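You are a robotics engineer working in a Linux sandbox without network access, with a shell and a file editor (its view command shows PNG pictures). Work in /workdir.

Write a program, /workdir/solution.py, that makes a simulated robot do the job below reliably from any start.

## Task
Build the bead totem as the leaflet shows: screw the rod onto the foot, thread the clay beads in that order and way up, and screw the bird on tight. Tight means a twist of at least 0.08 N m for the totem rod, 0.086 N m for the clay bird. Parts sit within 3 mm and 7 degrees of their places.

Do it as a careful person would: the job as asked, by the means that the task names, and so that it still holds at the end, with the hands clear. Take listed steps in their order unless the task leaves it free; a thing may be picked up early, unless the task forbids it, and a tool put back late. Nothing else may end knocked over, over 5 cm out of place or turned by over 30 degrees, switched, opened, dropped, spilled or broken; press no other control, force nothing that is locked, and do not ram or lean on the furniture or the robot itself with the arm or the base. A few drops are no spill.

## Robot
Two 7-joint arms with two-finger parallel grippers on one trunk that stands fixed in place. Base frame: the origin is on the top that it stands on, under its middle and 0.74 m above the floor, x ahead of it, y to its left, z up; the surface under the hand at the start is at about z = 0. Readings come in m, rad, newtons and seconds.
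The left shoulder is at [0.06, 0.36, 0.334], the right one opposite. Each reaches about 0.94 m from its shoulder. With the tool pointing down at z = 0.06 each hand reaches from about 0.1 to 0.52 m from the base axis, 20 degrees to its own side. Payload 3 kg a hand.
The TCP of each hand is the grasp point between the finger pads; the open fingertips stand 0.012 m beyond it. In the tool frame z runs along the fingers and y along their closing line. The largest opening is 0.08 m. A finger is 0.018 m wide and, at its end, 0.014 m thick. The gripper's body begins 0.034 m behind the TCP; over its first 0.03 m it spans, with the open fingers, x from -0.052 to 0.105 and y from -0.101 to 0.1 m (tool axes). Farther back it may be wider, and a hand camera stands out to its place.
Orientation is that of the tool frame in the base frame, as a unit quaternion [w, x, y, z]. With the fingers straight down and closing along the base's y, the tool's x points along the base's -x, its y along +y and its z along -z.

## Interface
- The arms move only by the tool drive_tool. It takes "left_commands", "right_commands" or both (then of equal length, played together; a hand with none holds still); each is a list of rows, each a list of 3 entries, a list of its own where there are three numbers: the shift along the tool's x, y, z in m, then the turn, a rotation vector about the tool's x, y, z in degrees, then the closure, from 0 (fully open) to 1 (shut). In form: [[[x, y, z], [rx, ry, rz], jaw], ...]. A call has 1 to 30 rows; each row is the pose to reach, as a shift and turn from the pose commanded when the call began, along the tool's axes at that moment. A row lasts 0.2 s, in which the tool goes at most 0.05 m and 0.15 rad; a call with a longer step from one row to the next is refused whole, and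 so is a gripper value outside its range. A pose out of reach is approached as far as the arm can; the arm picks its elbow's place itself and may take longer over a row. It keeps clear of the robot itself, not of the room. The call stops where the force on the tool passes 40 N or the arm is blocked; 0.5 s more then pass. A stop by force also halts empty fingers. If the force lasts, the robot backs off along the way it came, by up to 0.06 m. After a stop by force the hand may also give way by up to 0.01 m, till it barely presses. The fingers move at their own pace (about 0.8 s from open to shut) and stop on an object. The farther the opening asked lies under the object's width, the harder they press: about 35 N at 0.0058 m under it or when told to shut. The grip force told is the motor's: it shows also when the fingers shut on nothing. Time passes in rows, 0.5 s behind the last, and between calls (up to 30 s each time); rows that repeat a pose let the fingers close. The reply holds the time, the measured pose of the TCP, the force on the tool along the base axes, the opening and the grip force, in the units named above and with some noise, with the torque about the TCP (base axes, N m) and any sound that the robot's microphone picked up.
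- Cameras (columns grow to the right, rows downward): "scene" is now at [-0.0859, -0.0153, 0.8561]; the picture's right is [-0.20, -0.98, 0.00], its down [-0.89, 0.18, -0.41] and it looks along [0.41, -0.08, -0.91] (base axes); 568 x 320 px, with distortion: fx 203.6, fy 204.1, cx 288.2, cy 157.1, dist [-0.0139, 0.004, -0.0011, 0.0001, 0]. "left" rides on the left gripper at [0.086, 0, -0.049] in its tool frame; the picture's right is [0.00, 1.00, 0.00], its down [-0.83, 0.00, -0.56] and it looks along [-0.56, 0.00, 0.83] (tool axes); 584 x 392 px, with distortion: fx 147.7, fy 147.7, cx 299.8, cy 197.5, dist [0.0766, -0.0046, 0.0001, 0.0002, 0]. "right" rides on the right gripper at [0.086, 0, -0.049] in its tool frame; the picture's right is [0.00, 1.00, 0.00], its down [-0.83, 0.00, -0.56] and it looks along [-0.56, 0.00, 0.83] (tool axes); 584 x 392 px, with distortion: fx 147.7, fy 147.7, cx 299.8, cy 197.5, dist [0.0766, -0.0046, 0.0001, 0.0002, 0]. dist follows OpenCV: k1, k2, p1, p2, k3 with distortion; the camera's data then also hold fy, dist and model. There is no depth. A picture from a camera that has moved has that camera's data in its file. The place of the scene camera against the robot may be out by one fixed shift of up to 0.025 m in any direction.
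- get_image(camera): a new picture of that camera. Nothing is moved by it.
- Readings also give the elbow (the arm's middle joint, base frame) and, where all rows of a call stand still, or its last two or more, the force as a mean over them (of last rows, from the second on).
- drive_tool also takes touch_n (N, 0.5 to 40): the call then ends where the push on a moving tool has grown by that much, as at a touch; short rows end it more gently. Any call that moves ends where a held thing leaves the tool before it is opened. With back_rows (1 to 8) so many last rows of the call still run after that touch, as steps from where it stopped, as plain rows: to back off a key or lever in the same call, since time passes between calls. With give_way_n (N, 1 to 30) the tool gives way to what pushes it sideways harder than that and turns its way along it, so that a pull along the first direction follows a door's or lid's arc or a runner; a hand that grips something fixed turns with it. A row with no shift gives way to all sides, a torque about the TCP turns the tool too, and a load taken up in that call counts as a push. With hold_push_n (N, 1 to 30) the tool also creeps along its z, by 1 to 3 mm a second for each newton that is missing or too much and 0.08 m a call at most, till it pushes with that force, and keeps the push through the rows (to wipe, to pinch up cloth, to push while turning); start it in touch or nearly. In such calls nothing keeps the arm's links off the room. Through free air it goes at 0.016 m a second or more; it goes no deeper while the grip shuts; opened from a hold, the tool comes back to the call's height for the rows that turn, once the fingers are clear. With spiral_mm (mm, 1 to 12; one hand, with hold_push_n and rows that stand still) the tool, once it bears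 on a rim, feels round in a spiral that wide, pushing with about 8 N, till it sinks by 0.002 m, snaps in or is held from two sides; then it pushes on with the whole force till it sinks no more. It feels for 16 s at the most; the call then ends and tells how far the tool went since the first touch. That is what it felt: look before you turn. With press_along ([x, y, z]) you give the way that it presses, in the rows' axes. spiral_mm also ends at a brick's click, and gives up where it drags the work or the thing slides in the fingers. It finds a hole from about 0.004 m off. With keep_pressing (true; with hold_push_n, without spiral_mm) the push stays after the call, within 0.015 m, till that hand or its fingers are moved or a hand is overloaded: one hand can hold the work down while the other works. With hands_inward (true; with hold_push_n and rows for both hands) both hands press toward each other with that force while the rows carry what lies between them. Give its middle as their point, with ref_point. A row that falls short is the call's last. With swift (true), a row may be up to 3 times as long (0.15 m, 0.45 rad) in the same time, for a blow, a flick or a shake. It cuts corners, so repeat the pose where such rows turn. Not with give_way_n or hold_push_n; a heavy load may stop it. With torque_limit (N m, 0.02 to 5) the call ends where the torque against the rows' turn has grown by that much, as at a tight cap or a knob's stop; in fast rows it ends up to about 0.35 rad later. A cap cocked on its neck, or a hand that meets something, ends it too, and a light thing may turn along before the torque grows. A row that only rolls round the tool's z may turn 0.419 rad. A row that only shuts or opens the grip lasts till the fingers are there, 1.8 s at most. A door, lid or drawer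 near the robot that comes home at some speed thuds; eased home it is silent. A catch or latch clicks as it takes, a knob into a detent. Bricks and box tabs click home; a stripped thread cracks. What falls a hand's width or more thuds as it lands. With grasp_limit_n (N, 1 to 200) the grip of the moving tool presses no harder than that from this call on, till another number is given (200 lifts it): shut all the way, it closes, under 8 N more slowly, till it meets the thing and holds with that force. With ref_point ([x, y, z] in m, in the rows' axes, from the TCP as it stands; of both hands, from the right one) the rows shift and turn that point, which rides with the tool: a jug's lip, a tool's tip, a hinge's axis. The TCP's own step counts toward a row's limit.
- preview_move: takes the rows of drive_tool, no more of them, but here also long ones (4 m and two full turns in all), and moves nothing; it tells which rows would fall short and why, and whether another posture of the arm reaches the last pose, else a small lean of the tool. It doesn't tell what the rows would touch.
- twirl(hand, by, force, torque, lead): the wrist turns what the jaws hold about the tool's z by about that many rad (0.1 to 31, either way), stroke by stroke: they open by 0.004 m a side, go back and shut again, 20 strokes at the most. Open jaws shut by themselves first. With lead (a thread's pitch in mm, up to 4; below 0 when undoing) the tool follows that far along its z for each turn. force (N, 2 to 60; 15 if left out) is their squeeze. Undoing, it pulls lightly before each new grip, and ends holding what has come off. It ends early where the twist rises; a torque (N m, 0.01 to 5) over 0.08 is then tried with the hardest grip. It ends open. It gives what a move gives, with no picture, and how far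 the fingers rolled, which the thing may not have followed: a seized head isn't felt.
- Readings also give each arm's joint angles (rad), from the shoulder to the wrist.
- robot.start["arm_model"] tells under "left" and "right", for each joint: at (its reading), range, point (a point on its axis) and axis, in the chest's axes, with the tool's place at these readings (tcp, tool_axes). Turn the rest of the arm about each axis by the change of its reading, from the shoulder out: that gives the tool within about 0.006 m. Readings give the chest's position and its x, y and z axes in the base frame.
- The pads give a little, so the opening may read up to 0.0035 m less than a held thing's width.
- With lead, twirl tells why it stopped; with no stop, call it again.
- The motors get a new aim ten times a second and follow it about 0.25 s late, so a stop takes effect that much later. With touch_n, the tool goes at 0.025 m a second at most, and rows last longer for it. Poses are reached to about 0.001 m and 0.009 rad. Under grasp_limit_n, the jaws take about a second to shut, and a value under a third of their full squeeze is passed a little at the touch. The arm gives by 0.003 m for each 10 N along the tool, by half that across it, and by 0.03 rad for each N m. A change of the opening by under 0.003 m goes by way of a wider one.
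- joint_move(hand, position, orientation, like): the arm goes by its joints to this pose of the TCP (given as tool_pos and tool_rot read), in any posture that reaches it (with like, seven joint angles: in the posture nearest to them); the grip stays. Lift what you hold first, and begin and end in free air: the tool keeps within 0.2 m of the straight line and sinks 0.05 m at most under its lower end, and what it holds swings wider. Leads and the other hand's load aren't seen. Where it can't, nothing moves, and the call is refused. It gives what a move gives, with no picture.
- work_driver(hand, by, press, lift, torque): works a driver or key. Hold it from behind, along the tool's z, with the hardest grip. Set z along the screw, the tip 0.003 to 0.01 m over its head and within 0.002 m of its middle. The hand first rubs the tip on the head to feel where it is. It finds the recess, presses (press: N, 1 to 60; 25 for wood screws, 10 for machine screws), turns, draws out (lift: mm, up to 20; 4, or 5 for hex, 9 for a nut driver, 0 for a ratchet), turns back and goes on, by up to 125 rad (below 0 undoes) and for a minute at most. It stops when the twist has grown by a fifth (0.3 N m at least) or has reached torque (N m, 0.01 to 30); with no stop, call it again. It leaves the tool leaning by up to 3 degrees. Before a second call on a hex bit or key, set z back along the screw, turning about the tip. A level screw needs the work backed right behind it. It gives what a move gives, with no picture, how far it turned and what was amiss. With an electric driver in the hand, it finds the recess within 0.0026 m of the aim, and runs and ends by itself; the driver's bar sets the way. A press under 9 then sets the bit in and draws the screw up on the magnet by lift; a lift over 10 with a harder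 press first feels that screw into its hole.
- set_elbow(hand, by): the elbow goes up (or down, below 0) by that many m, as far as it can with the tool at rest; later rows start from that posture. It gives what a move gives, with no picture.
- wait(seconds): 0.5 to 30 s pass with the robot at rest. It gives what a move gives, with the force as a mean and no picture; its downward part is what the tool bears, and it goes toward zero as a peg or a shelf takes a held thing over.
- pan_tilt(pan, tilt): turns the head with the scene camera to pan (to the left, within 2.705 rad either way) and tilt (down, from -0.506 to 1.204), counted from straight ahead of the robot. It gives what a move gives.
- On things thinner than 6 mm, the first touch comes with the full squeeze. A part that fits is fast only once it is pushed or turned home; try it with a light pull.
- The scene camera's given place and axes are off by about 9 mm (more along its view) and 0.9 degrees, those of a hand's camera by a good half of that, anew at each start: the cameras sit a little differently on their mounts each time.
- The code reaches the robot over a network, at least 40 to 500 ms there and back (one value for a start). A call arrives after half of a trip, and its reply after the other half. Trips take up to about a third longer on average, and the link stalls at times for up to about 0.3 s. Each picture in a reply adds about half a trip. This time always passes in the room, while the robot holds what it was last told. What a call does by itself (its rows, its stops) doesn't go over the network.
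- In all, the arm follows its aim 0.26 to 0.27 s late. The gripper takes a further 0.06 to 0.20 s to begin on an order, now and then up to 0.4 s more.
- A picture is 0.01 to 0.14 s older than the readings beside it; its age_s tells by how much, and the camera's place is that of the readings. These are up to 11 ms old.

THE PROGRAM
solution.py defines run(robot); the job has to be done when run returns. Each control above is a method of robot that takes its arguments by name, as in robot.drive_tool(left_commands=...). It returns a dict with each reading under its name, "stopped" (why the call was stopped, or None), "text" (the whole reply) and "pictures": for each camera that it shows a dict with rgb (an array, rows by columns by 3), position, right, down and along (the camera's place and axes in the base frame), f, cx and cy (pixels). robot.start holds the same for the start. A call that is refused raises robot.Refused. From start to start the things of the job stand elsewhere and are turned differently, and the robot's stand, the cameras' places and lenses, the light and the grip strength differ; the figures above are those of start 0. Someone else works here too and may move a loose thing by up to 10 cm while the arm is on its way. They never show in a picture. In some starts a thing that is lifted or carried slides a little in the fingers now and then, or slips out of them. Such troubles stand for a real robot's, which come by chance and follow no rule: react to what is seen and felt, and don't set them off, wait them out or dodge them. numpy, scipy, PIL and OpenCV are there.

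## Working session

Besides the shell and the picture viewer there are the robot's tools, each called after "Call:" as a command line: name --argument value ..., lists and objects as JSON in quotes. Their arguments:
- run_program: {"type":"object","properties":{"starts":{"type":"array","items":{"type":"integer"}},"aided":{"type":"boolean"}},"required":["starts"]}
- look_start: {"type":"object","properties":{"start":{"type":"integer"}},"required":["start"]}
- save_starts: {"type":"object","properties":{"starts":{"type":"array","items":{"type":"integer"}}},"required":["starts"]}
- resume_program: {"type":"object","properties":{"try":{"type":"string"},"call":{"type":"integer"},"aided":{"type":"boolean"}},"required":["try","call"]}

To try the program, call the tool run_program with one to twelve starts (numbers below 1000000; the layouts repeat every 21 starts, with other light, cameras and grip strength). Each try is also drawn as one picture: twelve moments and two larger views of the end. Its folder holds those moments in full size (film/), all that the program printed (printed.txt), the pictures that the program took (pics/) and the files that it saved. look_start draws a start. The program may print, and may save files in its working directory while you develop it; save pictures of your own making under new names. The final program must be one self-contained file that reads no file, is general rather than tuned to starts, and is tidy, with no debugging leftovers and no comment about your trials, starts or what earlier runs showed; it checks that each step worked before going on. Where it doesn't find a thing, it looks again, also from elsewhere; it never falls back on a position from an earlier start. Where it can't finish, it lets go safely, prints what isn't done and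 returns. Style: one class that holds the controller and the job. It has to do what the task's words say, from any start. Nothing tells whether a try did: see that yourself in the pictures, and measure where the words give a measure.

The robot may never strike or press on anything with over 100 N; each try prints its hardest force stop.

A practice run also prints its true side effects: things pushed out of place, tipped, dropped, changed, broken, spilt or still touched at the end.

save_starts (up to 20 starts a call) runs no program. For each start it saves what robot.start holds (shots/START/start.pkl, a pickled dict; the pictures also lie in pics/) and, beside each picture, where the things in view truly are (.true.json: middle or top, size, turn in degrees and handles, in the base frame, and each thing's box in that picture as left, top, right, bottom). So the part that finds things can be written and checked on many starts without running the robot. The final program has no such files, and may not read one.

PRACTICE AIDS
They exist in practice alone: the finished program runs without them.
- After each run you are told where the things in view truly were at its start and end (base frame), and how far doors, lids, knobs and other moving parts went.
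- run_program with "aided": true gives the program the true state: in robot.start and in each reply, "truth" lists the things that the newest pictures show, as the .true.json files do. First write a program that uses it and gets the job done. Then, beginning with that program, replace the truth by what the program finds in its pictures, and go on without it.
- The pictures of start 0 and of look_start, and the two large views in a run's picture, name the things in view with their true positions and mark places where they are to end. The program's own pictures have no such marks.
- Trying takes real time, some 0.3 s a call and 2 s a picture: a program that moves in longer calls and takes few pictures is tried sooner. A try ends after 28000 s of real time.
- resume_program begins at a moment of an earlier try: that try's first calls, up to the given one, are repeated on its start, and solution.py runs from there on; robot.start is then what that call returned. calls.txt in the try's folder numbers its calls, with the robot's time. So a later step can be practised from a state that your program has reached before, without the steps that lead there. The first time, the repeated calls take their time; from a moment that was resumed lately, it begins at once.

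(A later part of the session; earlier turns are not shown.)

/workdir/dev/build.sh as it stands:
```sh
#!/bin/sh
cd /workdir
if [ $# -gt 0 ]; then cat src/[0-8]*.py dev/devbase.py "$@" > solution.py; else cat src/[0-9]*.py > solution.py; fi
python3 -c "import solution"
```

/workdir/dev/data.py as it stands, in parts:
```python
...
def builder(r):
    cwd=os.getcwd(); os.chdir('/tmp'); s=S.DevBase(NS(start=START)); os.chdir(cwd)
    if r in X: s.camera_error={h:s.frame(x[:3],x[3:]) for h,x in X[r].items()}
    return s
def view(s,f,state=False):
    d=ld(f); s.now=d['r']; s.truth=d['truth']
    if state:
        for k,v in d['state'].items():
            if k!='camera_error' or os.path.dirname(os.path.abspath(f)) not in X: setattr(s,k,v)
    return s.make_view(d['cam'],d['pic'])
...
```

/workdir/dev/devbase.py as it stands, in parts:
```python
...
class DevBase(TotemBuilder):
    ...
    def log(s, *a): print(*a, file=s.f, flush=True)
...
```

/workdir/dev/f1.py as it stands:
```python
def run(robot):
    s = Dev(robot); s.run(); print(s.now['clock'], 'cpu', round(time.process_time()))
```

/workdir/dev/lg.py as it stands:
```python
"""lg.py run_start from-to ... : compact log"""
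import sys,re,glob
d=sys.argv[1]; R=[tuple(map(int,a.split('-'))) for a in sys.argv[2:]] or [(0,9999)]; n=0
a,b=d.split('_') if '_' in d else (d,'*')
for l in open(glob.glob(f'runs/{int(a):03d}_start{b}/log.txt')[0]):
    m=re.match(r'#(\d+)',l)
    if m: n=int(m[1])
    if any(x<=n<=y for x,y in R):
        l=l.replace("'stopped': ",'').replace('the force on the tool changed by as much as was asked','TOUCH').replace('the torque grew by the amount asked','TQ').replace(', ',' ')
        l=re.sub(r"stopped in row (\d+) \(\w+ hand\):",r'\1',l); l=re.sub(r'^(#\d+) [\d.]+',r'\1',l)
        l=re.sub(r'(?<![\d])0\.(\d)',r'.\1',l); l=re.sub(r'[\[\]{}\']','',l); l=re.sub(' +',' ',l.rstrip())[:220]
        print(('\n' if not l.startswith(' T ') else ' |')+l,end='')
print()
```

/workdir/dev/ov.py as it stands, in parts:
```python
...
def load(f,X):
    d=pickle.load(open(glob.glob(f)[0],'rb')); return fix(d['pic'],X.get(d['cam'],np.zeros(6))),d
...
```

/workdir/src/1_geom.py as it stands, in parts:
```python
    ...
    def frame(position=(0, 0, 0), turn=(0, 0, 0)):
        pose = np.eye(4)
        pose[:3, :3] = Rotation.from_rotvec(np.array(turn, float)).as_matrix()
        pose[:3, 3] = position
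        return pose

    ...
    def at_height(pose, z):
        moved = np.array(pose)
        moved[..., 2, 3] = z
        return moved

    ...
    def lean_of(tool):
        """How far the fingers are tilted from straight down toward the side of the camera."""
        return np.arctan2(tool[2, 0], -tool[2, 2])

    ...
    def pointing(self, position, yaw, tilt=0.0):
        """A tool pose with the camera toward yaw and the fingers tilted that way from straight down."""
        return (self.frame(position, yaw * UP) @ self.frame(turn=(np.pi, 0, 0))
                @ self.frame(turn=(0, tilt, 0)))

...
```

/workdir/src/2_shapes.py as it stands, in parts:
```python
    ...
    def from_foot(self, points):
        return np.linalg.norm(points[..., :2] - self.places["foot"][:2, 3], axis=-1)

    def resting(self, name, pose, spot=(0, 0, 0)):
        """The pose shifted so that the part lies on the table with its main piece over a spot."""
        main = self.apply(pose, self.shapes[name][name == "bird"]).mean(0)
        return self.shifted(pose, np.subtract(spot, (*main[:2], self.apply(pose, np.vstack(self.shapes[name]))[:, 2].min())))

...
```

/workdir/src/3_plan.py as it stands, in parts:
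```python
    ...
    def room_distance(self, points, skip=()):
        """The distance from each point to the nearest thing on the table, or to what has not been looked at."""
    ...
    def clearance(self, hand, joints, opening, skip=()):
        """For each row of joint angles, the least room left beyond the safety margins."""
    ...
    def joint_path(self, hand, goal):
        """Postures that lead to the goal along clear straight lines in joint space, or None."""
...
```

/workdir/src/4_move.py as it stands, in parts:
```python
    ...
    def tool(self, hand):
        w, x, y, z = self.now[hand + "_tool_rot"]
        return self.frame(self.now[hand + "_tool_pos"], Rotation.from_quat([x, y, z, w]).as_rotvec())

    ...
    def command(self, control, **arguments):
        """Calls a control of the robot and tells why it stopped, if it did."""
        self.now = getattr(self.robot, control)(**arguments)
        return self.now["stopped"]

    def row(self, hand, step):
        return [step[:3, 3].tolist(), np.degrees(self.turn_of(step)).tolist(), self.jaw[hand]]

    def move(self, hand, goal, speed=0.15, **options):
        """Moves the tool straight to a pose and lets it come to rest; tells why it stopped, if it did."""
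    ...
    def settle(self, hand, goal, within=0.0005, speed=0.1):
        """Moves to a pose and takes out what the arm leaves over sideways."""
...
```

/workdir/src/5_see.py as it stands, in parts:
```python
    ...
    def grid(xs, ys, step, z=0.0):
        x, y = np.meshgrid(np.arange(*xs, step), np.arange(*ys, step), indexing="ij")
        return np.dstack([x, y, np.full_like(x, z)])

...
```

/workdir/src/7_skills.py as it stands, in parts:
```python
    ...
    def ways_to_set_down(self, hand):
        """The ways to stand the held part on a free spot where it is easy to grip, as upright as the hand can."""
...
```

```bash
cd /workdir && ls dev runs/019_start10 | head -100 | tr '\n' ' '; cat dev/e9.py; grep -n "^21[4-9]" runs/019_start10/calls.txt | cut -c1-200
```

```text
dev: X.pkl base.py build.sh cal1.py data.py devbase.py e1.py e2.py e3.py e4.py e5.py e6.py e7.py e8.py e9.py f1.py kin.py lg.py log.py mock.py mont.py ns.py ov.py p1.py p2.py p3.py sf2.py shapefit.py t1.py t2.py t3.py t4.py t5.py t6.py t7.py  runs/019_start10: calls.txt film film.png log.txt p006_left_sv.pkl p009_left_sv.pkl p012_left_sv.pkl p015_left_sv.pkl p018_left_sv.pkl p021_left_sv.pkl p026_right_sv.pkl p029_right_sv.pkl p033_right_sv.pkl p036_right_sv.pkl p039_right_sv.pkl p042_right_sv.pkl p047_left_rod_pick0.pkl p051_left_rod_pick.pkl p057_left_rod_pick.pkl p060_left_rod_carry0.pkl p063_left_rod_carry.pkl p103_left_rod_checkseat.pkl p112_left_drum_pick0.pkl p116_left_drum_pick.pkl p121_left_drum_pick.pkl p124_left_drum_carry0.pkl p127_left_drum_carry.pkl p143_left_drum_checkseat.pkl p152_right_ball_pick0.pkl p156_right_ball_pick0.pkl p160_right_ball_pick.pkl p165_right_ball_pick.pkl p169_right_ball_carry0.pkl p172_right_ball_carry.pkl p188_right_ball_checkseat.pkl p198_left_flower_pick0.pkl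 p202_left_flower_pick.pkl p208_left_flower_pick.pkl p212_left_flower_carry0.pkl p215_left_flower_carry.pkl pics printed.txt solution.py def run(robot):
    s = DevBase(robot); h = 'left'; s.jaw[h] = .75
    home = s.tool(h); home = s.pointing((.2803, .0497, home[2, 3]), s.yaw_of(home))
    for k in range(14):
        s.jaw[h] = 1.
        try: st = s.roll(h, np.pi, np.pi / 12, torque_limit=.07, grasp_limit_n=200, give_way_n=1)
        except robot.Refused as e:
            print(e); st = s.roll(h, np.pi, np.pi / 12, grasp_limit_n=200, give_way_n=1)
        s.log('   tilt', np.degrees(s.tool(h)[:2, 2]), s.now[h + '_moment'], s.now['text'][:300] if k == 0 else '')
        turned = (s.yaw_of(home) - s.yaw_of(s.tool(h)) + 1) % (2 * np.pi) - 1
        home[2, 3] -= PITCH * turned / (2 * np.pi)
        s.jaw[h] = .75
        s.roll(h, -turned, 0.4, float(s.tool(h)[2, 3] - home[2, 3]))
        if st: break
214:214 478.2 s wait
215:215 478.6 s get_image
216:216 480.6 s drive_tool
217:217 483.1 s drive_tool
218:218 484.7 s drive_tool
219:219 486.6 s drive_tool
```

```bash
cd /workdir && python3 - <<'E'
import re,glob
for f in sorted(glob.glob('runs/019_start*/log.txt')):
    out=[]
    for l in open(f):
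        if '==== ADD' in l: out.append([l.split()[2]])
        if 'under' in l and out: out[-1].append(str(round(float(l.split()[1])*1000,1)))
    print(f[9:17],' | '.join(' '.join(o) for o in out if len(o)>(2 if o[0] in('rod','bird') else 3)))
E
```

```text
start0/l drum 215.7 210.1 205.5 | ball 219.7 208.6 210.1 200.2 | flower 215.3 209.3 208.4 209.8 200.8 | barrel 215.1 209.2 200.4 | wheel 216.9 208.1 208.5 201.2 | cone 215.3 207.5 209.0 199.3 | bird 221.5 217.2
start1/l bowl 214.6 208.9 204.7 | bird 220.7 216.2
start10/ flower 215.6 208.7 209.4 208.5 208.4 209.2 208.7 209.1 209.1 209.1 209.5
start12/ drum 223.2 220.9 215.3 211.4 211.7 201.1 | ball 215.5 210.0 209.5 211.0 207.1 209.8 211.3 201.6 | flower 214.5 209.3 200.7 | bowl 215.1 210.3 201.0 | barrel 215.0 209.2 205.2 | cone 214.1 209.7 209.4 212.0 201.2
start21/ drum 215.7 206.9 210.0 200.6 | ball 214.2 210.2 209.8 200.1
start22/ drum 214.7 210.4 210.8 210.0 210.9 201.2 | ball 215.4 208.8 209.2 200.9 | wheel 215.2 209.0 209.8 200.9
start25/ rod 42.4 42.4 42.5 38.1 | drum 214.4 208.9 209.6 210.0 201.2 | ball 215.7 208.7 201.4 | flower 214.3 207.7 208.1 208.1 201.2 | bowl 214.4 208.1 202.9 | barrel 216.5 208.9 208.2 209.2 200.9 | block 214.4 208.4 208.0 208.4 201.4 | bird 221.8 221.0 221.6 220.8 221.7 221.7 219.5
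start3/l drum 215.0 209.1 200.7 | ball 214.6 209.2 208.8 208.5 209.2 201.4 | bowl 215.4 209.6 200.8 | barrel 214.4 208.8 209.3 209.3 209.6 200.7 | wheel 214.8 208.2 200.9 | cone 215.1 208.5 201.3 | bird 222.2 222.0 222.2 222.1 220.4 222.2 222.0 220.7 222.1 221.0 222.0 222.0 222.0 220.2
start30/ rod 42.8 41.6 38.4 | drum 214.4 208.5 209.9 201.8 | ball 215.9 209.7 209.2 209.5 209.8 209.3 208.3 209.8 209.7 208.8 209.9 | flower 214.5 208.9 208.9 209.8 201.5 | barrel 216.3 208.4 201.4 | cone 215.6 209.6 210.1 210.3 201.5 | bird 221.2 216.4
start36/ drum 215.0 209.8 201.5 | ball 216.0 208.8 206.3 | flower 220.2 208.9 208.0 209.3 208.7 208.7 208.9 201.4 | barrel 215.6 209.3 206.1
start6/l rod 42.3 38.1 | drum 214.7 208.5 205.2 | ball 215.3 209.4 210.1 210.0 210.5 201.1 | flower 215.6 210.1 210.1 200.7 | block 220.1 209.3 208.2 211.6 209.5 208.7 210.5 208.2 210.1 210.1 201.4 | cone 215.2 209.2 208.6 209.5 209.4 208.7 211.4 209.0 209.9 209.9 200.7 | bird 220.9 215.8
start9/l rod 40.7 37.4 | ball 215.8 207.5 207.1 205.9 | flower 219.8 208.3 208.2 207.6 208.6 208.3 210.5 208.9 206.8 209.0 208.5 | flower 214.4 207.7 210.5 206.6 209.2 201.0 | bowl 214.8 207.2 207.9 208.5 211.7 201.5 | block 214.1 207.5 208.2 207.9 208.4 201.3 | bird 220.9 220.1
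```

```bash
cd /workdir && cat > dev/e10.py <<'E'
def run(robot):
    s = DevBase(robot); h = 'left'; s.jaw[h] = 1.
    T = s.tool(h); c = np.array([.2803, -.0511, 0]); z0 = .2233
    def at(off, z):
        P = T.copy(); P[:3, 3] = c + (off[0], off[1], z0 + z); return P
    def rows(poses):
        inv = np.linalg.inv(s.tool(h)); r = [s.row(h, inv @ p) for p in poses]; return {h + '_commands': r}
    for m in 'BCDEF':
        res = []
        for r in (.0008, .0014):
            for a in (0.3, 1.9, 3.4, 5):
                off = r * np.array([np.cos(a), np.sin(a)])
                s.move(h, s.at_height(s.tool(h), z0 + .003), .03, give_way_n=1)
                s.settle(h, at(off, .003)); t0 = s.now['clock']
                s.log('METHOD', m, off * 1000)
                if m == 'B': s.move(h, at(off, -.008), .01, touch_n=8, give_way_n=1)
                if m == 'C': s.move(h, at(off, -.008) @ s.frame(turn=(0, 0, .5)), .004, touch_n=8, give_way_n=1)
                if m == 'D':
                    k = np.arange(1, 17); sp = .0016 * (k / 16)[:, None] ** .5 * np.c_[np.cos(k * .9), np.sin(k * .9)]
                    s.command('drive_tool', **rows([at(off + d, .003) for d in sp]), hold_push_n=2)
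                if m == 'E':
                    k = np.arange(1, 31); sp = .0012 * np.c_[np.cos(k * .9), np.sin(k * .9)]
                    s.command('drive_tool', **rows([at(off + d, .001 - .005 * i / 30) for i, d in enumerate(sp)]), touch_n=10)
                if m == 'F': s.move(h, at(off, -.008), .01, touch_n=8)
                res.append((round((s.tool(h)[2, 3] - z0) * 1000, 1), round(s.now['clock'] - t0, 1)))
        print(m, np.array(res)[:, 0], np.array(res)[:, 1].mean())
E
dev/build.sh dev/e10.py
```

```text
(no output)
```

Call:
resume_program --try "019_start10" --call 217 --aided true

```text
start 10: the program ran to its end; ended at 870 s after 176 calls; force stops 0; side effects: totem flower is still touched; picture: runs/020_start10/film.png
truly, at the start (base frame, m): clay drum bead middle [0.2, -0.266, 0.01], turned -24.0 degrees; clay ball bead middle [0.436, -0.063, 0.015], turned -52.0 degrees; clay flower bead middle [0.187, -0.179, 0.008], turned 80.0 degrees; clay bowl bead middle [0.377, 0.064, 0.011], turned 164.0 degrees; clay barrel bead middle [0.188, 0.201, 0.009], turned 128.0 degrees; clay block bead middle [0.253, -0.195, 0.01], turned 107.0 degrees; clay wheel bead middle [0.137, 0.127, 0.008], turned -172.0 degrees; clay cone bead middle [0.378, -0.166, 0.012], turned 106.0 degrees; totem rod middle [0.32, -0.34, 0.107], turned 180.0 degrees; clay bird middle [0.084, 0.024, 0.023], turned 93.0 degrees; leaflet middle [0.597, -0.044, 0.133], turned -90.0 degrees; totem foot middle [0.28, -0.05, 0.022], turned -90.0 degrees
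truly, at the end (base frame, m): clay drum bead middle [0.28, -0.05, 0.058], turned 169.0 degrees; clay ball bead middle [0.28, -0.049, 0.083], turned -98.0 degrees; clay bowl bead middle [0.377, 0.064, 0.011], turned 164.0 degrees; clay barrel bead middle [0.188, 0.201, 0.009], turned 128.0 degrees; clay block bead middle [0.253, -0.195, 0.01], turned 107.0 degrees; clay wheel bead middle [0.137, 0.127, 0.008], turned -172.0 degrees; clay cone bead middle [0.378, -0.166, 0.012], turned 106.0 degrees; totem rod middle [0.279, -0.05, 0.128], turned -80.0 degrees; clay bird middle [0.084, 0.024, 0.023], turned 93.0 degrees; totem foot middle [0.279, -0.05, 0.022], turned -90.0 degrees; leaflet middle [0.597, -0.044, 0.133], turned -90.0 degrees; thumb nut middle [0.288, 0.335, 0.008], turned -180.0 degrees
B [-7.5 -7.8 -7.7 -8.5 -8.2 -8.  -0.7 -7.8] 2.5
C [-7.5 -7.8 -7.5 -7.6 -7.7 -7.8 -0.5 -7.8] 4.075
D [-8.3 -6.3 -6.2 -4.2 -6.9 -5.7 -0.4 -4.1] 4.175000000000001
E [-3.4 -4.  -3.9 -3.7 -3.  -3.4 -3.  -3.6] 6.975
F [-7.5 -8.3 -7.6 -8.7 -0.7 -8.  -9.6  0. ] 2.4
```

```bash
cd /workdir && python3 dev/lg.py 20_10 | grep -A1 -E "METHOD (B|E)" | grep -v '^--' | paste - - | cut -c1-230; python3 dev/lg.py 20_10 | grep -o "T foot[^|]*" | sort | uniq -c
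```

```text
METHOD B .7643 .2364	#6 move l .281 -.0512 .2158 F .33 -.18 -.48 o .0519 19.2 | T flower .28 -.05 .211 -135.0 0
METHOD B -.2586 .757	#9 move l .2801 -.0508 .2155 F -.17 -.09 -1.07 o .0519 19.0 | T flower .279 -.05 .21 -135.0 0
METHOD B -.7734 -.2044	#15 move l .2801 -.051 .2156 F .64 .16 -.58 o .0519 19.0 | T flower .279 -.05 .21 -135.0 0
METHOD B .2269 -.7671	#21 move l .2808 -.0516 .2148 F .24 .18 -.78 o .0519 18.8 | T flower .28 -.051 .21 -135.0 0
METHOD B 1.3375 .4137	#27 move l .2817 -.0508 .2151 F -.29 .24 -.68 o .0519 19.1 | T flower .281 -.05 .21 -135.0 0
METHOD B -.4526 1.3248	#33 move l .2802 -.0505 .2153 F .74 -.34 -.85 o .0519 18.7 | T flower .279 -.049 .21 -135.0 0
METHOD B -1.3535 -.3578	#37 move l .2798 -.0516 .2226 F .2 .3 .5 o .0519 18.9 5 TOUCH | T flower .279 -.051 .217 -135.0 0
METHOD B .3971 -1.3425	#43 move l .2808 -.0518 .2155 F .59 1.38 -.04 o .0519 18.7 | T flower .28 -.051 .21 -135.0 0
METHOD E .7643 .2364	#112 l .2805 -.0505 .2199 F -.8 .6 -.8 o .052 18.9 | T flower .28 -.05 .215 -135.0 0
METHOD E -.2586 .757	#118 l .2804 -.0499 .2193 F 1.8 -2.3 -1.3 o .052 18.1 | T flower .279 -.049 .214 -135.0 1
METHOD E -.7734 -.2044	#124 l .2785 -.0508 .2194 F 3.4 .1 -1.6 o .052 19.1 | T flower .278 -.05 .214 -135.0 1 | T rod .279 -.05 .128 -80.0 0
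METHOD E .2269 -.7671	#128 l .2799 -.0513 .2196 F 1.6 .9 .0 o .052 18.7 | T flower .279 -.05 .214 -135.0 0
METHOD E 1.3375 .4137	#134 l .2813 -.0502 .2203 F .1 -2.6 -.4 o .052 18.7 | T flower .28 -.049 .215 -135.0 0
METHOD E -.4526 1.3248	#137 l .2802 -.0492 .2199 F 1.7 -3.2 -.8 o .0517 18.6 | T drum .28 -.049 .058 168.0 0 | T flower .279 -.048 .215 -135.0 1 | T rod .279 -.049 .128 -80.0 0
METHOD E -1.3535 -.3578	#141 l .2794 -.0508 .2203 F 2.5 1.2 .2 o .052 18.9 | T flower .278 -.05 .215 -135.0 1 | T foot .279 -.05 .022 -90.0 0
METHOD E .3971 -1.3425	#145 l .2799 -.0506 .2197 F -.5 .7 -.1 o .052 19.0 | T drum .28 -.05 .058 169.0 0 | T flower .279 -.05 .215 -135.0 0
      1 T foot .279 -.05 .022 -90.0 0
```

```bash
cd /workdir && python3 dev/lg.py 19_3 | awk '/ADD bird/{p=1} p' | head -70 | cut -c1-170 | grep -v settle/move
```

```text
==== ADD bird cpu 34
#466 travel r .6558 -.3048 .5799 F -.4 -.6 -.1 o .0801 .0
#467 travel r .4537 .1573 .6001 F -.5 .2 .6 o .0801 .1
#468 travel r .3602 .331 .0743 F .0 -1.0 .4 o .0801 .1
#469 add/pick/approach/look r .3601 .3308 .074 F .03 -.3 .19 o .0801 .1
 refine bird 1 .84 .3596 .3328 0. yaw -92 tilt 0
#471 add/add/pick/move r .3588 .3334 .0687 F .1 .07 .22 o .0462 .1
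#472 add/add/pick/move r .3608 .3327 .0242 F -.15 .07 -.13 o .0462 .0
#473 add/add/pick/look r .3607 .3327 .0243 F -.1 .04 -.26 o .0462 .0
#476 add/add/pick/set_jaw r .3593 .3336 .0231 F -.07 -.01 .0 o .0251 21.0
#477 add/add/pick/move r .3594 .333 .0729 F -.11 -.02 -.3 o .0251 20.8 | T bird .359 .332 .073 -92.0 0
#478 add/add/pick/look r .3594 .333 .0729 F -.2 -.07 -.47 o .0251 21.1
 check_grip bird .64 .3594 .3329 .0485
 check_grip bird .64 .3594 .3325 .0485
#480 travel r .2784 .0497 .2872 F -.5 -.2 -.4 o .025 21.2 | T bird .279 .05 .287 -11.0 0
#481 screw/carry/approach/look r .2786 .0498 .2873 F -.15 .11 -.45 o .025 20.5
 check_grip bird .74 .2794 .0496 .2624
 check_grip bird .73 .279 .0497 .2624
 refine foot 1 .71 .2807 .0501 0. yaw 0 tilt 0
#483 add/screw/carry/move r .2791 .0503 .2585 F .31 .13 -.72 o .025 20.1 | T bird .28 .05 .259 -11.0 0
#484 add/screw/carry/look r .2791 .0503 .2585 F .23 .04 -.58 o .025 21.1
 check_grip bird .71 .2799 .0501 .2331
 check_grip bird .72 .2795 .0502 .2331
 refine foot 1 .7 .2808 .0506 0. yaw 0 tilt 0
#487 screw/start_thread/put_over/move r .2813 .051 .2461 F -.2 -.3 .9 o .025 21.1 4 TOUCH | T bird .282 .051 .246 -11.0 0
 under .2222
#489 screw/start_thread/put_over/move r .2801 .0519 .2459 F -.4 -.3 .2 o .025 21.3 4 TOUCH | T bird .281 .052 .246 -11.0 0
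 under .222
#494 screw/start_thread/put_over/move r .2804 .0488 .2461 F .3 .0 .0 o .025 20.5 4 TOUCH | T bird .281 .049 .246 -11.0 0
 under .2222
#499 screw/start_thread/put_over/move r .282 .0524 .246 F .3 .1 -.5 o .025 20.6 4 TOUCH | T bird .283 .052 .246 -11.0 0
 under .2221
#503 screw/start_thread/put_over/move r .2793 .051 .2443 F -.2 -.2 .3 o .025 21.2 5 TOUCH | T bird .28 .051 .245 -11.0 1
 under .2204
#506 screw/start_thread/put_over/move r .2815 .0501 .2461 F .8 -.3 1.3 o .025 21.0 4 TOUCH | T bird .282 .05 .246 -11.0 1
 under .2222
#509 screw/start_thread/put_over/move r .2802 .053 .2459 F -.5 -.3 .1 o .025 20.1 4 TOUCH | T bird .281 .053 .246 -11.0 0
 under .222
#511 screw/start_thread/put_over/move r .2794 .0493 .2446 F -.4 .5 .2 o .025 20.7 5 TOUCH | T bird .28 .049 .245 -11.0 1
 under .2207
#515 screw/start_thread/put_over/move r .2815 .0522 .246 F .2 .9 .2 o .025 20.7 5 TOUCH | T bird .282 .052 .246 -11.0 1
 under .2221
#518 screw/start_thread/put_over/move r .279 .052 .2449 F -.1 -1.4 .9 o .025 20.7 5 TOUCH | T bird .28 .052 .245 -11.0 1
 under .221
#520 screw/start_thread/put_over/move r .2817 .0486 .2459 F -.2 -.2 .1 o .025 20.8 5 TOUCH | T bird .282 .049 .246 -11.0 1
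```

```bash
cd /workdir; dev/build.sh dev/log.py dev/f1.py; export OMP_NUM_THREADS=1; cat > /tmp/a.py <<'E'
import sys; sys.path.insert(0,'/workdir/dev')
from data import *
s=builder('x'); v=view(s,'/workdir/runs/019_start10/p212_left_flower_carry0.pkl',True)
t=time.time(); W=s.ways_to_set_down('left'); print(len(W),time.time()-t)
name,grip=s.held['left']; print(grip, np.degrees(s.lean_of(np.linalg.inv(grip))))
for w in W[:5]:
    t=time.time(); p=s.joint_path('left',w.first); print(w.cost,w.route[1,:3,3],p if p is None else len(p),time.time()-t, s.clearance('left',w.first,.05))
E
python3 /tmp/a.py
```

```text
0 0.46324968338012695
[[ 0.7056 -0.7086  0.0016  0.0002]
 [-0.7086 -0.7056 -0.0042  0.    ]
 [ 0.0041  0.0018 -1.      0.0143]
 [ 0.      0.      0.      1.    ]] 0.09300408726442734
```

```bash
cd /workdir && export OMP_NUM_THREADS=1; cat >> /tmp/a.py <<'E'
UP=S.UP
p=s.pointing(UP,0,0)@grip; print(p); r=s.resting(name,p,(.3,.1,0)); print(r, r@np.linalg.inv(grip))
print(s.places.keys(), s.clutter, s.leaflets)
spots = s.grid((0.2, 0.47), (-0.45, 0.3), 0.02).reshape(-1, 3)
room = np.min([s.room_distance(spots) - 0.06, s.from_foot(spots) - 0.16, 0.48 - s.from_foot(spots),*(np.linalg.norm(spots[:, :2] - shoulder, axis=1) - 0.28 for shoulder in s.shoulders.values())], 0)
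k=np.argsort(-room)[:16:3]; print(spots[k],room[k])
E
python3 /tmp/a.py
```

```text
0 0.44418764114379883
[[ 0.7056 -0.7086  0.0016  0.0002]
 [-0.7086 -0.7056 -0.0042  0.    ]
 [ 0.0041  0.0018 -1.      0.0143]
 [ 0.      0.      0.      1.    ]] 0.09300408726442734
[[ 0.7056 -0.7086  0.0016  0.0002]
 [ 0.7086  0.7056  0.0042 -0.    ]
 [-0.0041 -0.0018  1.      0.9857]
 [ 0.      0.      0.      1.    ]]
[[ 0.7056 -0.7086  0.0016  0.3   ]
 [ 0.7086  0.7056  0.0042  0.1   ]
 [-0.0041 -0.0018  1.      0.0001]
 [ 0.      0.      0.      1.    ]] [[ 1.      0.      0.      0.2998]
 [ 0.     -1.     -0.      0.1   ]
 [-0.      0.     -1.      0.0144]
 [ 0.      0.      0.      1.    ]]
dict_keys(['foot', 'bowl', 'barrel', 'block', 'wheel', 'cone', 'bird']) [[0.2226 0.3487 0.0174 0.0377]
 [0.2438 0.4265 0.036  0.078 ]
 [0.2438 0.441  0.036  0.078 ]
 [0.2875 0.5425 0.0675 0.1462]
 [0.2887 0.3411 0.018  0.039 ]
 [0.2887 0.3364 0.018  0.039 ]
 [0.342  0.4375 0.0212 0.046 ]
 [0.3432 0.4169 0.0212 0.046 ]
 [0.3445 0.3962 0.0212 0.046 ]
 [0.3458 0.3755 0.0212 0.046 ]
 [0.3471 0.3549 0.0212 0.046 ]
 [0.3484 0.3342 0.0212 0.046 ]] [array([[ 1.    ,  0.0098,  0.    ,  0.5019],
       [-0.0098,  1.    ,  0.    , -0.0434],
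       [ 0.    ,  0.    ,  1.    ,  0.    ],
       [ 0.    ,  0.    ,  0.    ,  1.    ]]), array([[ 1.    ,  0.0016,  0.    ,  0.4951],
       [-0.0016,  1.    ,  0.    ,  0.5707],
       [ 0.    ,  0.    ,  1.    ,  0.    ],
       [ 0.    ,  0.    ,  0.    ,  1.    ]])]
[[ 0.44 -0.41  0.  ]
 [ 0.44 -0.39  0.  ]
 [ 0.46 -0.39  0.  ]
 [ 0.4  -0.43  0.  ]
 [ 0.4  -0.39  0.  ]
 [ 0.46 -0.43  0.  ]] [0.0865 0.0785 0.0731 0.0671 0.0613 0.06  ]
```

```bash
cd /workdir && python3 dev/lg.py 19_21 104-114 194-203 395-420 | cut -c1-210
```

```text
#105 add/add/pick/move l .2693 -.34 .0597 F .05 -.15 .09 o .074 .0
#106 add/add/pick/move l .2699 -.3409 .0134 F -.24 -.2 .0 o .074 .0
#107 add/add/pick/look l .2699 -.3409 .0135 F -.08 .13 -.12 o .074 .0
#109 add/pick/settle/move l .2694 -.3384 .0153 F -.12 .12 .27 o .074 .1
#110 add/add/pick/set_jaw l .2694 -.3385 .0151 F .21 .0 .12 o .0534 19.3
#111 add/add/pick/move l .268 -.337 .0653 F .56 1.05 1.46 o .0257 .1 7 the held thing left the tool | T drum .268 -.338 .01 98.0 0
#112 add/add/pick/set_jaw l .2679 -.337 .0652 F .15 -.11 -.15 o .0742 .0
#113 add/add/pick/move l .2689 -.3368 .0637 F .09 -.06 -.33 o .0742 .0
SETBACK the drum did not come up with the hand
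#114 free_hands/let_go/set_jaw l .2689 -.3368 .0638 F -.05 .04 -.21 o .0802 .0
#194 add/add/pick/move r .1328 .1206 .0628 F .0 .29 .36 o .0595 .0
#195 add/add/pick/move r .1327 .1207 .0193 F -.15 .09 .04 o .0595 .0
#196 add/add/pick/look r .1328 .1207 .0194 F -.01 .08 .16 o .0595 .0
#198 add/pick/settle/move r .1333 .1206 .0174 F .46 .02 -.01 o .0595 .1
#199 add/add/pick/set_jaw r .1333 .1206 .0174 F -.01 .14 .04 o .0383 18.7
#200 add/add/pick/move r .134 .1208 .0678 F .09 .21 1.61 o .0099 .0 8 the held thing left the tool | T ball .133 .118 .015 78.0 0
#201 add/add/pick/set_jaw r .1343 .1207 .0677 F .14 .04 -.1 o .0594 .1
#202 add/add/pick/move r .1335 .1211 .0678 F -.03 -.31 -.34 o .0594 .0
SETBACK the ball did not come up with the hand
#203 park/travel l .4654 .7172 .5036 F .8 .1 .2 o .0799 .0
#396 free_hands/let_go/set_jaw l .3235 -.1023 .1656 F .16 .05 .27 o .0801 .0
#397 park/travel l .2958 -.0993 .1896 F -.1 -1.5 -.5 o .0801 .1
#398 travel l .5627 .2217 .329 F -.5 1.2 .1 o .0801 .1
#399 travel l .4652 .7163 .5037 F .5 -.1 -.3 o .0801 .0
#400 park/travel r .4658 -.7174 .5039 F -.1 -.6 .8 o .08 .2
==== ADD block cpu 40
#401 travel r .5067 -.3559 .0637 F 1.5 -.1 .4 o .08 .0
#402 add/pick/approach/look r .5069 -.356 .0638 F -.16 .0 -.17 o .08 .0
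 refine block 1 .93 .5072 -.3564 0. yaw 30 tilt 0
#404 add/add/pick/move r .5081 -.3565 .0594 F .07 -.01 .04 o .0519 .0
#405 add/add/pick/move r .5079 -.3565 .0145 F -.01 -.02 -.03 o .0519 .0
#406 add/add/pick/look r .5079 -.3565 .0145 F .05 .07 -.01 o .0519 .0
#408 add/pick/settle/move r .5065 -.3562 .0142 F -.12 -.09 .23 o .0519 .0
#409 add/add/pick/set_jaw r .5066 -.3562 .0142 F -.07 -.19 .26 o .0318 18.6 | T block .507 -.356 .01 -150.0 0
#410 add/add/pick/move r .5071 -.3563 .0629 F .1 -.41 -.09 o .0318 18.4 | T block .507 -.356 .059 -150.0 0
#411 add/add/pick/look r .5071 -.3563 .0628 F -.23 .11 -.38 o .0318 18.7
 check_grip block .78 .5067 -.3565 .0485
 check_grip block .72 .5074 -.3561 .0485
#413 travel r .5137 -.3219 .2022 F .8 -.1 .7 o .0004 .1 stopped (right hand): the held thing left the tool heard: thud stopped (right hand): the held thing left the tool; the commanded pose is now the measured 
#414 travel r .2801 -.1493 .2778 F -.5 .2 .0 o .0001 .0
#415 thread/carry/approach/look r .2803 -.1493 .2777 F .01 -.15 .08 o .0001 .1
SETBACK the block slipped out of the fingers
#417 free_hands/let_go/set_jaw r .2803 -.1493 .2777 F -.09 .19 .05 o .08 .1
#418 park/travel r .4652 -.7179 .504 F .4 .0 .5 o .08 .1
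#419 park/travel l .4657 .7168 .5038 F .2 -.5 .0 o .0801 .0
#420 travel r .5069 -.3259 .1 F .0 -.6 .1 o .08 .0
```

```bash
cd /workdir && grep -A1 -E "^#(410|411|413|414) " runs/019_start21/log.txt | cut -c1-600; grep "T block" runs/019_start21/log.txt | head; grep -E "^41[0-4] " runs/019_start21/calls.txt; python3 - <<'E'
import pickle,glob
for f in sorted(glob.glob('/workdir/runs/019_start21/p4[12]*'))[:5]:
    d=pickle.load(open(f,'rb')); print(f[-32:],d['truth']['block']['centre'],d['truth']['leaflet0']['centre'],d['truth']['leaflet0']['size'],d['state']['leaflets'][0][:2,3])
E
python3 dev/lg.py 19_25 584-590 | cut -c1-250
```

```text
#410 708.4 add/add/pick/move r [0.5071, -0.3563, 0.0629] F [0.1, -0.41, -0.09] o 0.0318 18.4 
        T block [0.507, -0.356, 0.059] -150.0 0
#411 709.5 add/add/pick/look r [0.5071, -0.3563, 0.0628] F [-0.23, 0.11, -0.38] o 0.0318 18.7 
   check_grip block 0.78 [ 0.5067 -0.3565  0.0485]
--
#413 712.5 travel r [0.5137, -0.3219, 0.2022] F [0.8, -0.1, 0.7] o 0.0004 0.1 {'stopped': 'stopped (right hand): the held thing left the tool', 'heard': 'thud', 'stopped (right hand)': 'the held thing left the tool; the commanded pose is now the measured one'} [0.281, -0.096, -0.201, 2.583, -0.047, 0.572, -0.372] [ 0.24 -0.1  -0.16  2.58 -0.04  0.57 -0.38]
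        T block [0.685, -0.274, 0.019] 26.0 90
#414 715.0 travel r [0.2801, -0.1493, 0.2778] F [-0.5, 0.2, 0.0] o 0.0001 0.0 
#415 716.1 thread/carry/approach/look r [0.2803, -0.1493, 0.2777] F [0.01, -0.15, 0.08] o 0.0001 0.1 
        T block [0.507, -0.356, 0.01] -150.0 0
        T block [0.507, -0.356, 0.059] -150.0 0
        T block [0.685, -0.274, 0.019] 26.0 90
410 708.4 s drive_tool
411 709.5 s wait
412 709.6 s get_image
413 712.5 s joint_move
414 715.0 s joint_move
tart21/p412_right_block_pick.pkl [0.507, -0.356, 0.059] [0.592, -0.079, 0.133] [0.42, 0.193, 0.265] [ 0.49801442 -0.07981007]
rt21/p416_right_block_carry0.pkl [0.685, -0.274, 0.019] [0.592, -0.079, 0.133] [0.42, 0.193, 0.265] [ 0.49801442 -0.07981007]
1/p422_right_block_lookround.pkl [0.685, -0.274, 0.019] [0.592, -0.079, 0.133] [0.42, 0.193, 0.265] [ 0.49801442 -0.07981007]
1/p426_right_block_lookround.pkl [0.685, -0.274, 0.019] [0.592, -0.079, 0.133] [0.42, 0.193, 0.265] [ 0.49801442 -0.07981007]
1/p429_right_block_lookround.pkl [0.685, -0.274, 0.019] [0.592, -0.079, 0.133] [0.42, 0.193, 0.265] [ 0.49801442 -0.07981007]

#584 add/add/pick/look r .1072 .1319 .0646 F .06 .0 -.38 o .0433 19.1
 check_grip wheel .74 .1073 .132 .0503
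 check_grip wheel .72 .1072 .1319 .0503
#586 travel r .3352 .0553 .2421 F -.7 .4 1.3 o .0093 .1 stopped (right hand): the held thing left the tool stopped (right hand): the held thing left the tool; the commanded pose is now the measured one .34 -.037 .702 2.3 | T wheel .234 .093 .008 -33.
#587 travel r .2799 -.1484 .2777 F -.4 -.3 -.4 o .0 25.9
#588 thread/carry/approach/look r .2801 -.1483 .2778 F .07 .22 .03 o .0 26.2
SETBACK the wheel slipped out of the fingers
#590 free_hands/let_go/set_jaw r .28 -.1483 .2777 F .06 -.02 .01 o .0798 .2
```

View /workdir/runs/019_start21/film.png

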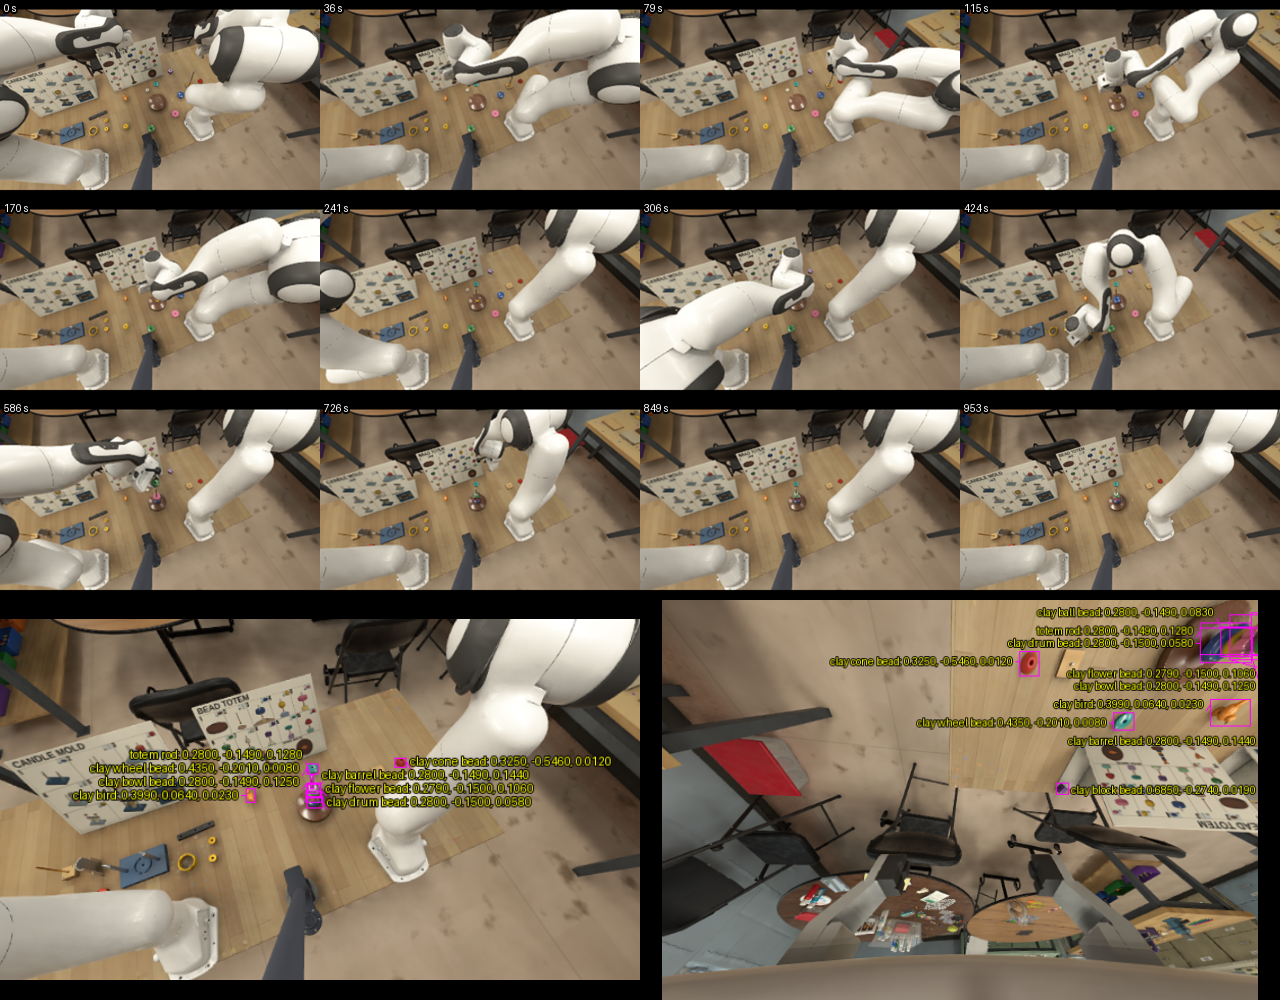

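```bash
cd /workdir && python3 dev/lg.py 19_36 322-375 | cut -c1-190 | grep -v "look r\|look l"
```

```text
#322 travel l .6032 .2146 .5602 F .1 .3 .1 o .0797 .2
#323 travel l .2598 -.1925 .6205 F -.2 .6 .3 o .0797 .1
#324 travel l .5058 -.1231 .2258 F -.3 .2 .7 o .0797 .1
#325 travel l .2693 -.2912 .0636 F .5 .6 -.1 o .0797 .3 | T block .217 -.298 .01 -34.0 0
 refine block 1 .96 .1723 -.3046 0. yaw 58 tilt 0
MOVED
#328 travel l .2856 -.3165 .1983 F .3 -.6 -.5 o .0797 .0
#329 travel l .2191 -.312 .0667 F .1 .2 -.8 o .0797 .1
 refine block 1 1.06 .1731 -.3048 0. yaw 57 tilt 0
#332 add/add/pick/move l .215 -.3125 .062 F -.04 -.27 .1 o .0638 .0
#333 add/add/pick/move l .1939 -.3094 .0382 F -.7 .1 -.9 o .0638 .0 left hand out of reach approached as far as the arm can: "row 2 (row 2: the arm would meet the robots body; short by .009 
#336 add/pick/settle/move l .1932 -.3094 .0385 F .3 .5 -.3 o .0638 .1 left hand out of reach approached as far as the arm can: "row 1 (row 1: the arm would meet the robots body; short by .01
#337 add/pick/settle/move l .1931 -.3094 .0373 F -.4 -1.0 -.5 o .0638 .1 left hand out of reach approached as far as the arm can: "row 1 (row 1: the arm would meet the robots body; short by 
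#338 add/pick/settle/move l .1931 -.3094 .0374 F -.5 -.1 -.4 o .0638 .1 left hand out of reach approached as far as the arm can: "row 1 (row 1: the arm would meet the robots body; short by .
#339 add/pick/settle/move l .1932 -.3093 .0373 F .0 .6 .5 o .0638 .1 left hand out of reach approached as far as the arm can: "row 1 (row 1: the arm would meet the robots body; short by .015
#340 add/add/pick/set_jaw l .1932 -.3093 .0376 F .08 .17 .06 o .0 .0
#341 add/add/pick/set_jaw l .1933 -.3093 .0376 F -.05 .17 .13 o .0633 .0
#342 add/add/pick/move l .2192 -.311 .067 F -.01 .06 -.04 o .0633 .0
SETBACK the block did not come up with the hand
#343 free_hands/let_go/set_jaw l .2192 -.3111 .0669 F -.28 -.19 -.05 o .0801 .1
#344 park/travel l .2249 -.1546 .556 F .4 -1.2 .1 o .0801 .1
#345 travel l .5775 .2211 .541 F .7 .5 -.2 o .0801 .1
#346 travel l .4663 .7161 .5045 F .0 -.3 -.6 o .0801 .0
#347 park/travel r .465 -.7172 .504 F .0 .0 -.4 o .08 .0
#348 travel l .6244 .2386 .3962 F -.6 -.4 -.4 o .0801 .0
#349 travel l .2808 -.2626 .1913 F .0 -.7 .0 o .0801 .1
#350 travel l .2414 -.2646 .1003 F -.3 -.1 .1 o .0801 .0
#353 travel l .2632 -.2296 .246 F .1 -.6 .0 o .0801 .1
#354 travel l .2417 -.345 .2996 F .9 -.2 .1 o .0801 .1
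#357 park/travel l .2198 -.3377 .3445 F .3 .7 -.2 o .0801 .0
#358 l .4849 -.1682 .2989 F .4 1.0 .8 o .0801 .1
#359 l .6537 .1216 .3581 F -.7 .4 .1 o .0801 .0
#360 travel l .4643 .7177 .5042 F .0 .0 .4 o .0801 .2
#361 park/travel r .4652 -.7174 .5037 F -.3 .5 -.2 o .08 .1
 refine foot 1 .52 .2781 -.1013 0. yaw 0 tilt 0
 refine wheel 2 .96 .0671 -.0818 0. yaw 0 tilt 0
 refine cone 2 1.08 .1575 -.234 0. yaw 0 tilt 0
 refine bird 1 .78 .3645 .1363 0. yaw -162 tilt 0
 refine block 2 .95 .1726 -.3045 0. yaw 55 tilt 0
 refine block 2 .69 .1667 -.3008 .016 yaw -32 tilt 90
==== ADD block cpu 30
#362 travel r .5511 -.6391 .28 F .6 .2 -.7 o .08 .0
 REFUSED joint_move right it found no way there; nothing moved .48 .26 .29 2.83 2.78 -.35 .17
#363 travel r .43 -.3809 .1164 F -1.2 .1 -.5 o .08 .0
 REFUSED joint_move right it found no way there; nothing moved .48 .26 .29 2.83 2.78 -.35 .17
#364 r .3095 -.3104 .0768 F -1.1 2.0 .5 o .08 .1
 REFUSED joint_move right it found no way there; nothing moved .48 .26 .29 2.83 2.78 -.35 .17
#365 r .2444 -.2965 .0685 F .7 .3 .3 o .08 .0
 REFUSED joint_move right it found no way there; nothing moved .48 .26 .29 2.83 2.78 -.35 .17
#366 travel l .5976 .1407 .237 F 1.0 3.0 8.3 o .0801 .0 | T leaflet0 .559 -.043 .133 -89.0 0
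 REFUSED joint_move left it found no way there; nothing moved .46 .59 .89 2.31 .62 .47 -1.32
#367 l .5898 .1171 .2362 F -.2 -.7 1.7 o .0801 .2 stopped (left hand): the force on the tool passed its limit at 45 N (the readings are from after the stop) stopped (left hand): the force on
 REFUSED joint_move left it found no way there; nothing moved .87 1.23 .25 .77 .53 1.92 1.38
#368 travel l .5724 .0038 .2331 F -.6 -1.1 -.5 o .0801 .0 stopped (left hand): the force on the tool passed its limit at 50 N (the readings are from after the stop) stopped (left hand): the 
#369 travel l .5728 .0013 .2281 F 1.2 -.1 .7 o .0801 .0 stopped (left hand): the force on the tool passed its limit at 40 N (the readings are from after the stop) stopped (left hand): the fo
#370 travel l .6387 .0248 .8614 F .4 -.2 .0 o .0801 .0 | T leaflet0 .523 -.199 .133 -89.0 0
 REFUSED joint_move left it found no way there; nothing moved .93 1.03 .09 .99 .46 1.59 .48
#371 travel l .5749 -.232 .4867 F -.1 .0 -.3 o .0801 .1
 REFUSED joint_move left it found no way there; nothing moved .93 1.03 .09 .99 .46 1.59 .48
#372 l .4706 -.2825 .2996 F -.2 .0 .5 o .0801 .0
 REFUSED joint_move left it found no way there; nothing moved .93 1.03 .09 .99 .46 1.59 .48
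 REFUSED joint_move left it found no way there; nothing moved .83 .98 .12 .94 .61 1.57 .48
SETBACK no hand reaches the block
#373 travel l .7085 .1997 .4256 F -.1 .3 -.1 o .0801 .0
#374 travel l .4632 .7184 .5039 F .1 .4 .6 o .0801 .0
#375 park/travel r .3879 -.6374 .1136 F .0 .4 -.7 o .08 .0
```

```bash
cd /workdir && grep -E "passe|blocked|40 N|limit" runs/019_start{25,36}/log.txt | cut -c1-330 | head -12; grep -h -o "'stopped': '[^']*'" runs/019_start*/log.txt | sed -E 's/row [0-9]+//; s/\((left|right) hand\)//' | sort | uniq -c
```

```text
runs/019_start25/log.txt:#404 784.6  l [0.5844, -0.038, 0.2355] F [-0.3, -1.8, 3.0] o 0.0801 0.0 {'stopped': 'stopped (left hand): the force on the tool passed its limit at 40 N (the readings are from after the stop)', 'stopped (left hand)': 'the force on the tool passed its limit at 40 N (the readings are from after the stop); 
runs/019_start25/log.txt:#405 786.0 travel l [0.5703, -0.0612, 0.2356] F [-0.1, 1.2, 3.4] o 0.0801 0.1 {'stopped': 'stopped (left hand): the force on the tool passed its limit at 43 N (the readings are from after the stop)', 'stopped (left hand)': 'the force on the tool passed its limit at 43 N (the readings are from after the s
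runs/019_start25/log.txt:#406 787.5 travel l [0.5535, -0.0855, 0.2364] F [-1.3, -0.6, 3.1] o 0.0801 0.2 {'stopped': 'stopped (left hand): the force on the tool passed its limit at 41 N (the readings are from after the stop)', 'stopped (left hand)': 'the force on the tool passed its limit at 41 N (the readings are from after the 
runs/019_start25/log.txt:#407 788.9 travel l [0.5336, -0.1097, 0.2379] F [-1.0, 1.3, 4.9] o 0.0801 0.0 {'stopped': 'stopped (left hand): the force on the tool passed its limit at 51 N (the readings are from after the stop)', 'stopped (left hand)': 'the force on the tool passed its limit at 51 N (the readings are from after the s
runs/019_start36/log.txt:#367 614.6  l [0.5898, 0.1171, 0.2362] F [-0.2, -0.7, 1.7] o 0.0801 0.2 {'stopped': 'stopped (left hand): the force on the tool passed its limit at 45 N (the readings are from after the stop)', 'stopped (left hand)': 'the force on the tool passed its limit at 45 N (the readings are from after the stop); 
runs/019_start36/log.txt:#368 618.6 travel l [0.5724, 0.0038, 0.2331] F [-0.6, -1.1, -0.5] o 0.0801 0.0 {'stopped': 'stopped (left hand): the force on the tool passed its limit at 50 N (the readings are from after the stop)', 'stopped (left hand)': 'the force on the tool passed its limit at 50 N (the readings are from after the 
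runs/019_start36/log.txt:#369 620.1 travel l [0.5728, 0.0013, 0.2281] F [1.2, -0.1, 0.7] o 0.0801 0.0 {'stopped': 'stopped (left hand): the force on the tool passed its limit at 40 N (the readings are from after the stop)', 'stopped (left hand)': 'the force on the tool passed its limit at 40 N (the readings are from after the st
runs/019_start36/log.txt:#401 689.0 travel l [0.4584, -0.0281, 0.1149] F [-2.8, -3.2, -0.6] o 0.0801 0.0 {'stopped': 'stopped (right hand): the force on the tool passed its limit at 40 N (the readings are from after the stop)', 'stopped (right hand)': 'the force on the tool passed its limit at 40 N (the readings are from after t
runs/019_start36/log.txt:#402 690.1  l [0.4079, -0.107, 0.0959] F [0.9, 0.0, 0.5] o 0.0801 0.1 {'stopped': 'stopped (left hand): the force on the tool passed its limit at 40 N (the readings are from after the stop)', 'stopped (left hand)': 'the force on the tool passed its limit at 40 N (the readings are from after the stop); th
      4 'stopped': 'stopped : the force on the tool passed its limit at 40 N (the readings are from after the stop)'
      1 'stopped': 'stopped : the force on the tool passed its limit at 41 N (the readings are from after the stop)'
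      1 'stopped': 'stopped : the force on the tool passed its limit at 43 N (the readings are from after the stop)'
      1 'stopped': 'stopped : the force on the tool passed its limit at 45 N (the readings are from after the stop)'
      1 'stopped': 'stopped : the force on the tool passed its limit at 50 N (the readings are from after the stop)'
      1 'stopped': 'stopped : the force on the tool passed its limit at 51 N (the readings are from after the stop)'
      2 'stopped': 'stopped : the held thing left the tool'
    248 'stopped': 'stopped in  : the force on the tool changed by as much as was asked'
      4 'stopped': 'stopped in  : the held thing left the tool'
     42 'stopped': 'stopped in  : the torque grew by the amount asked'
```

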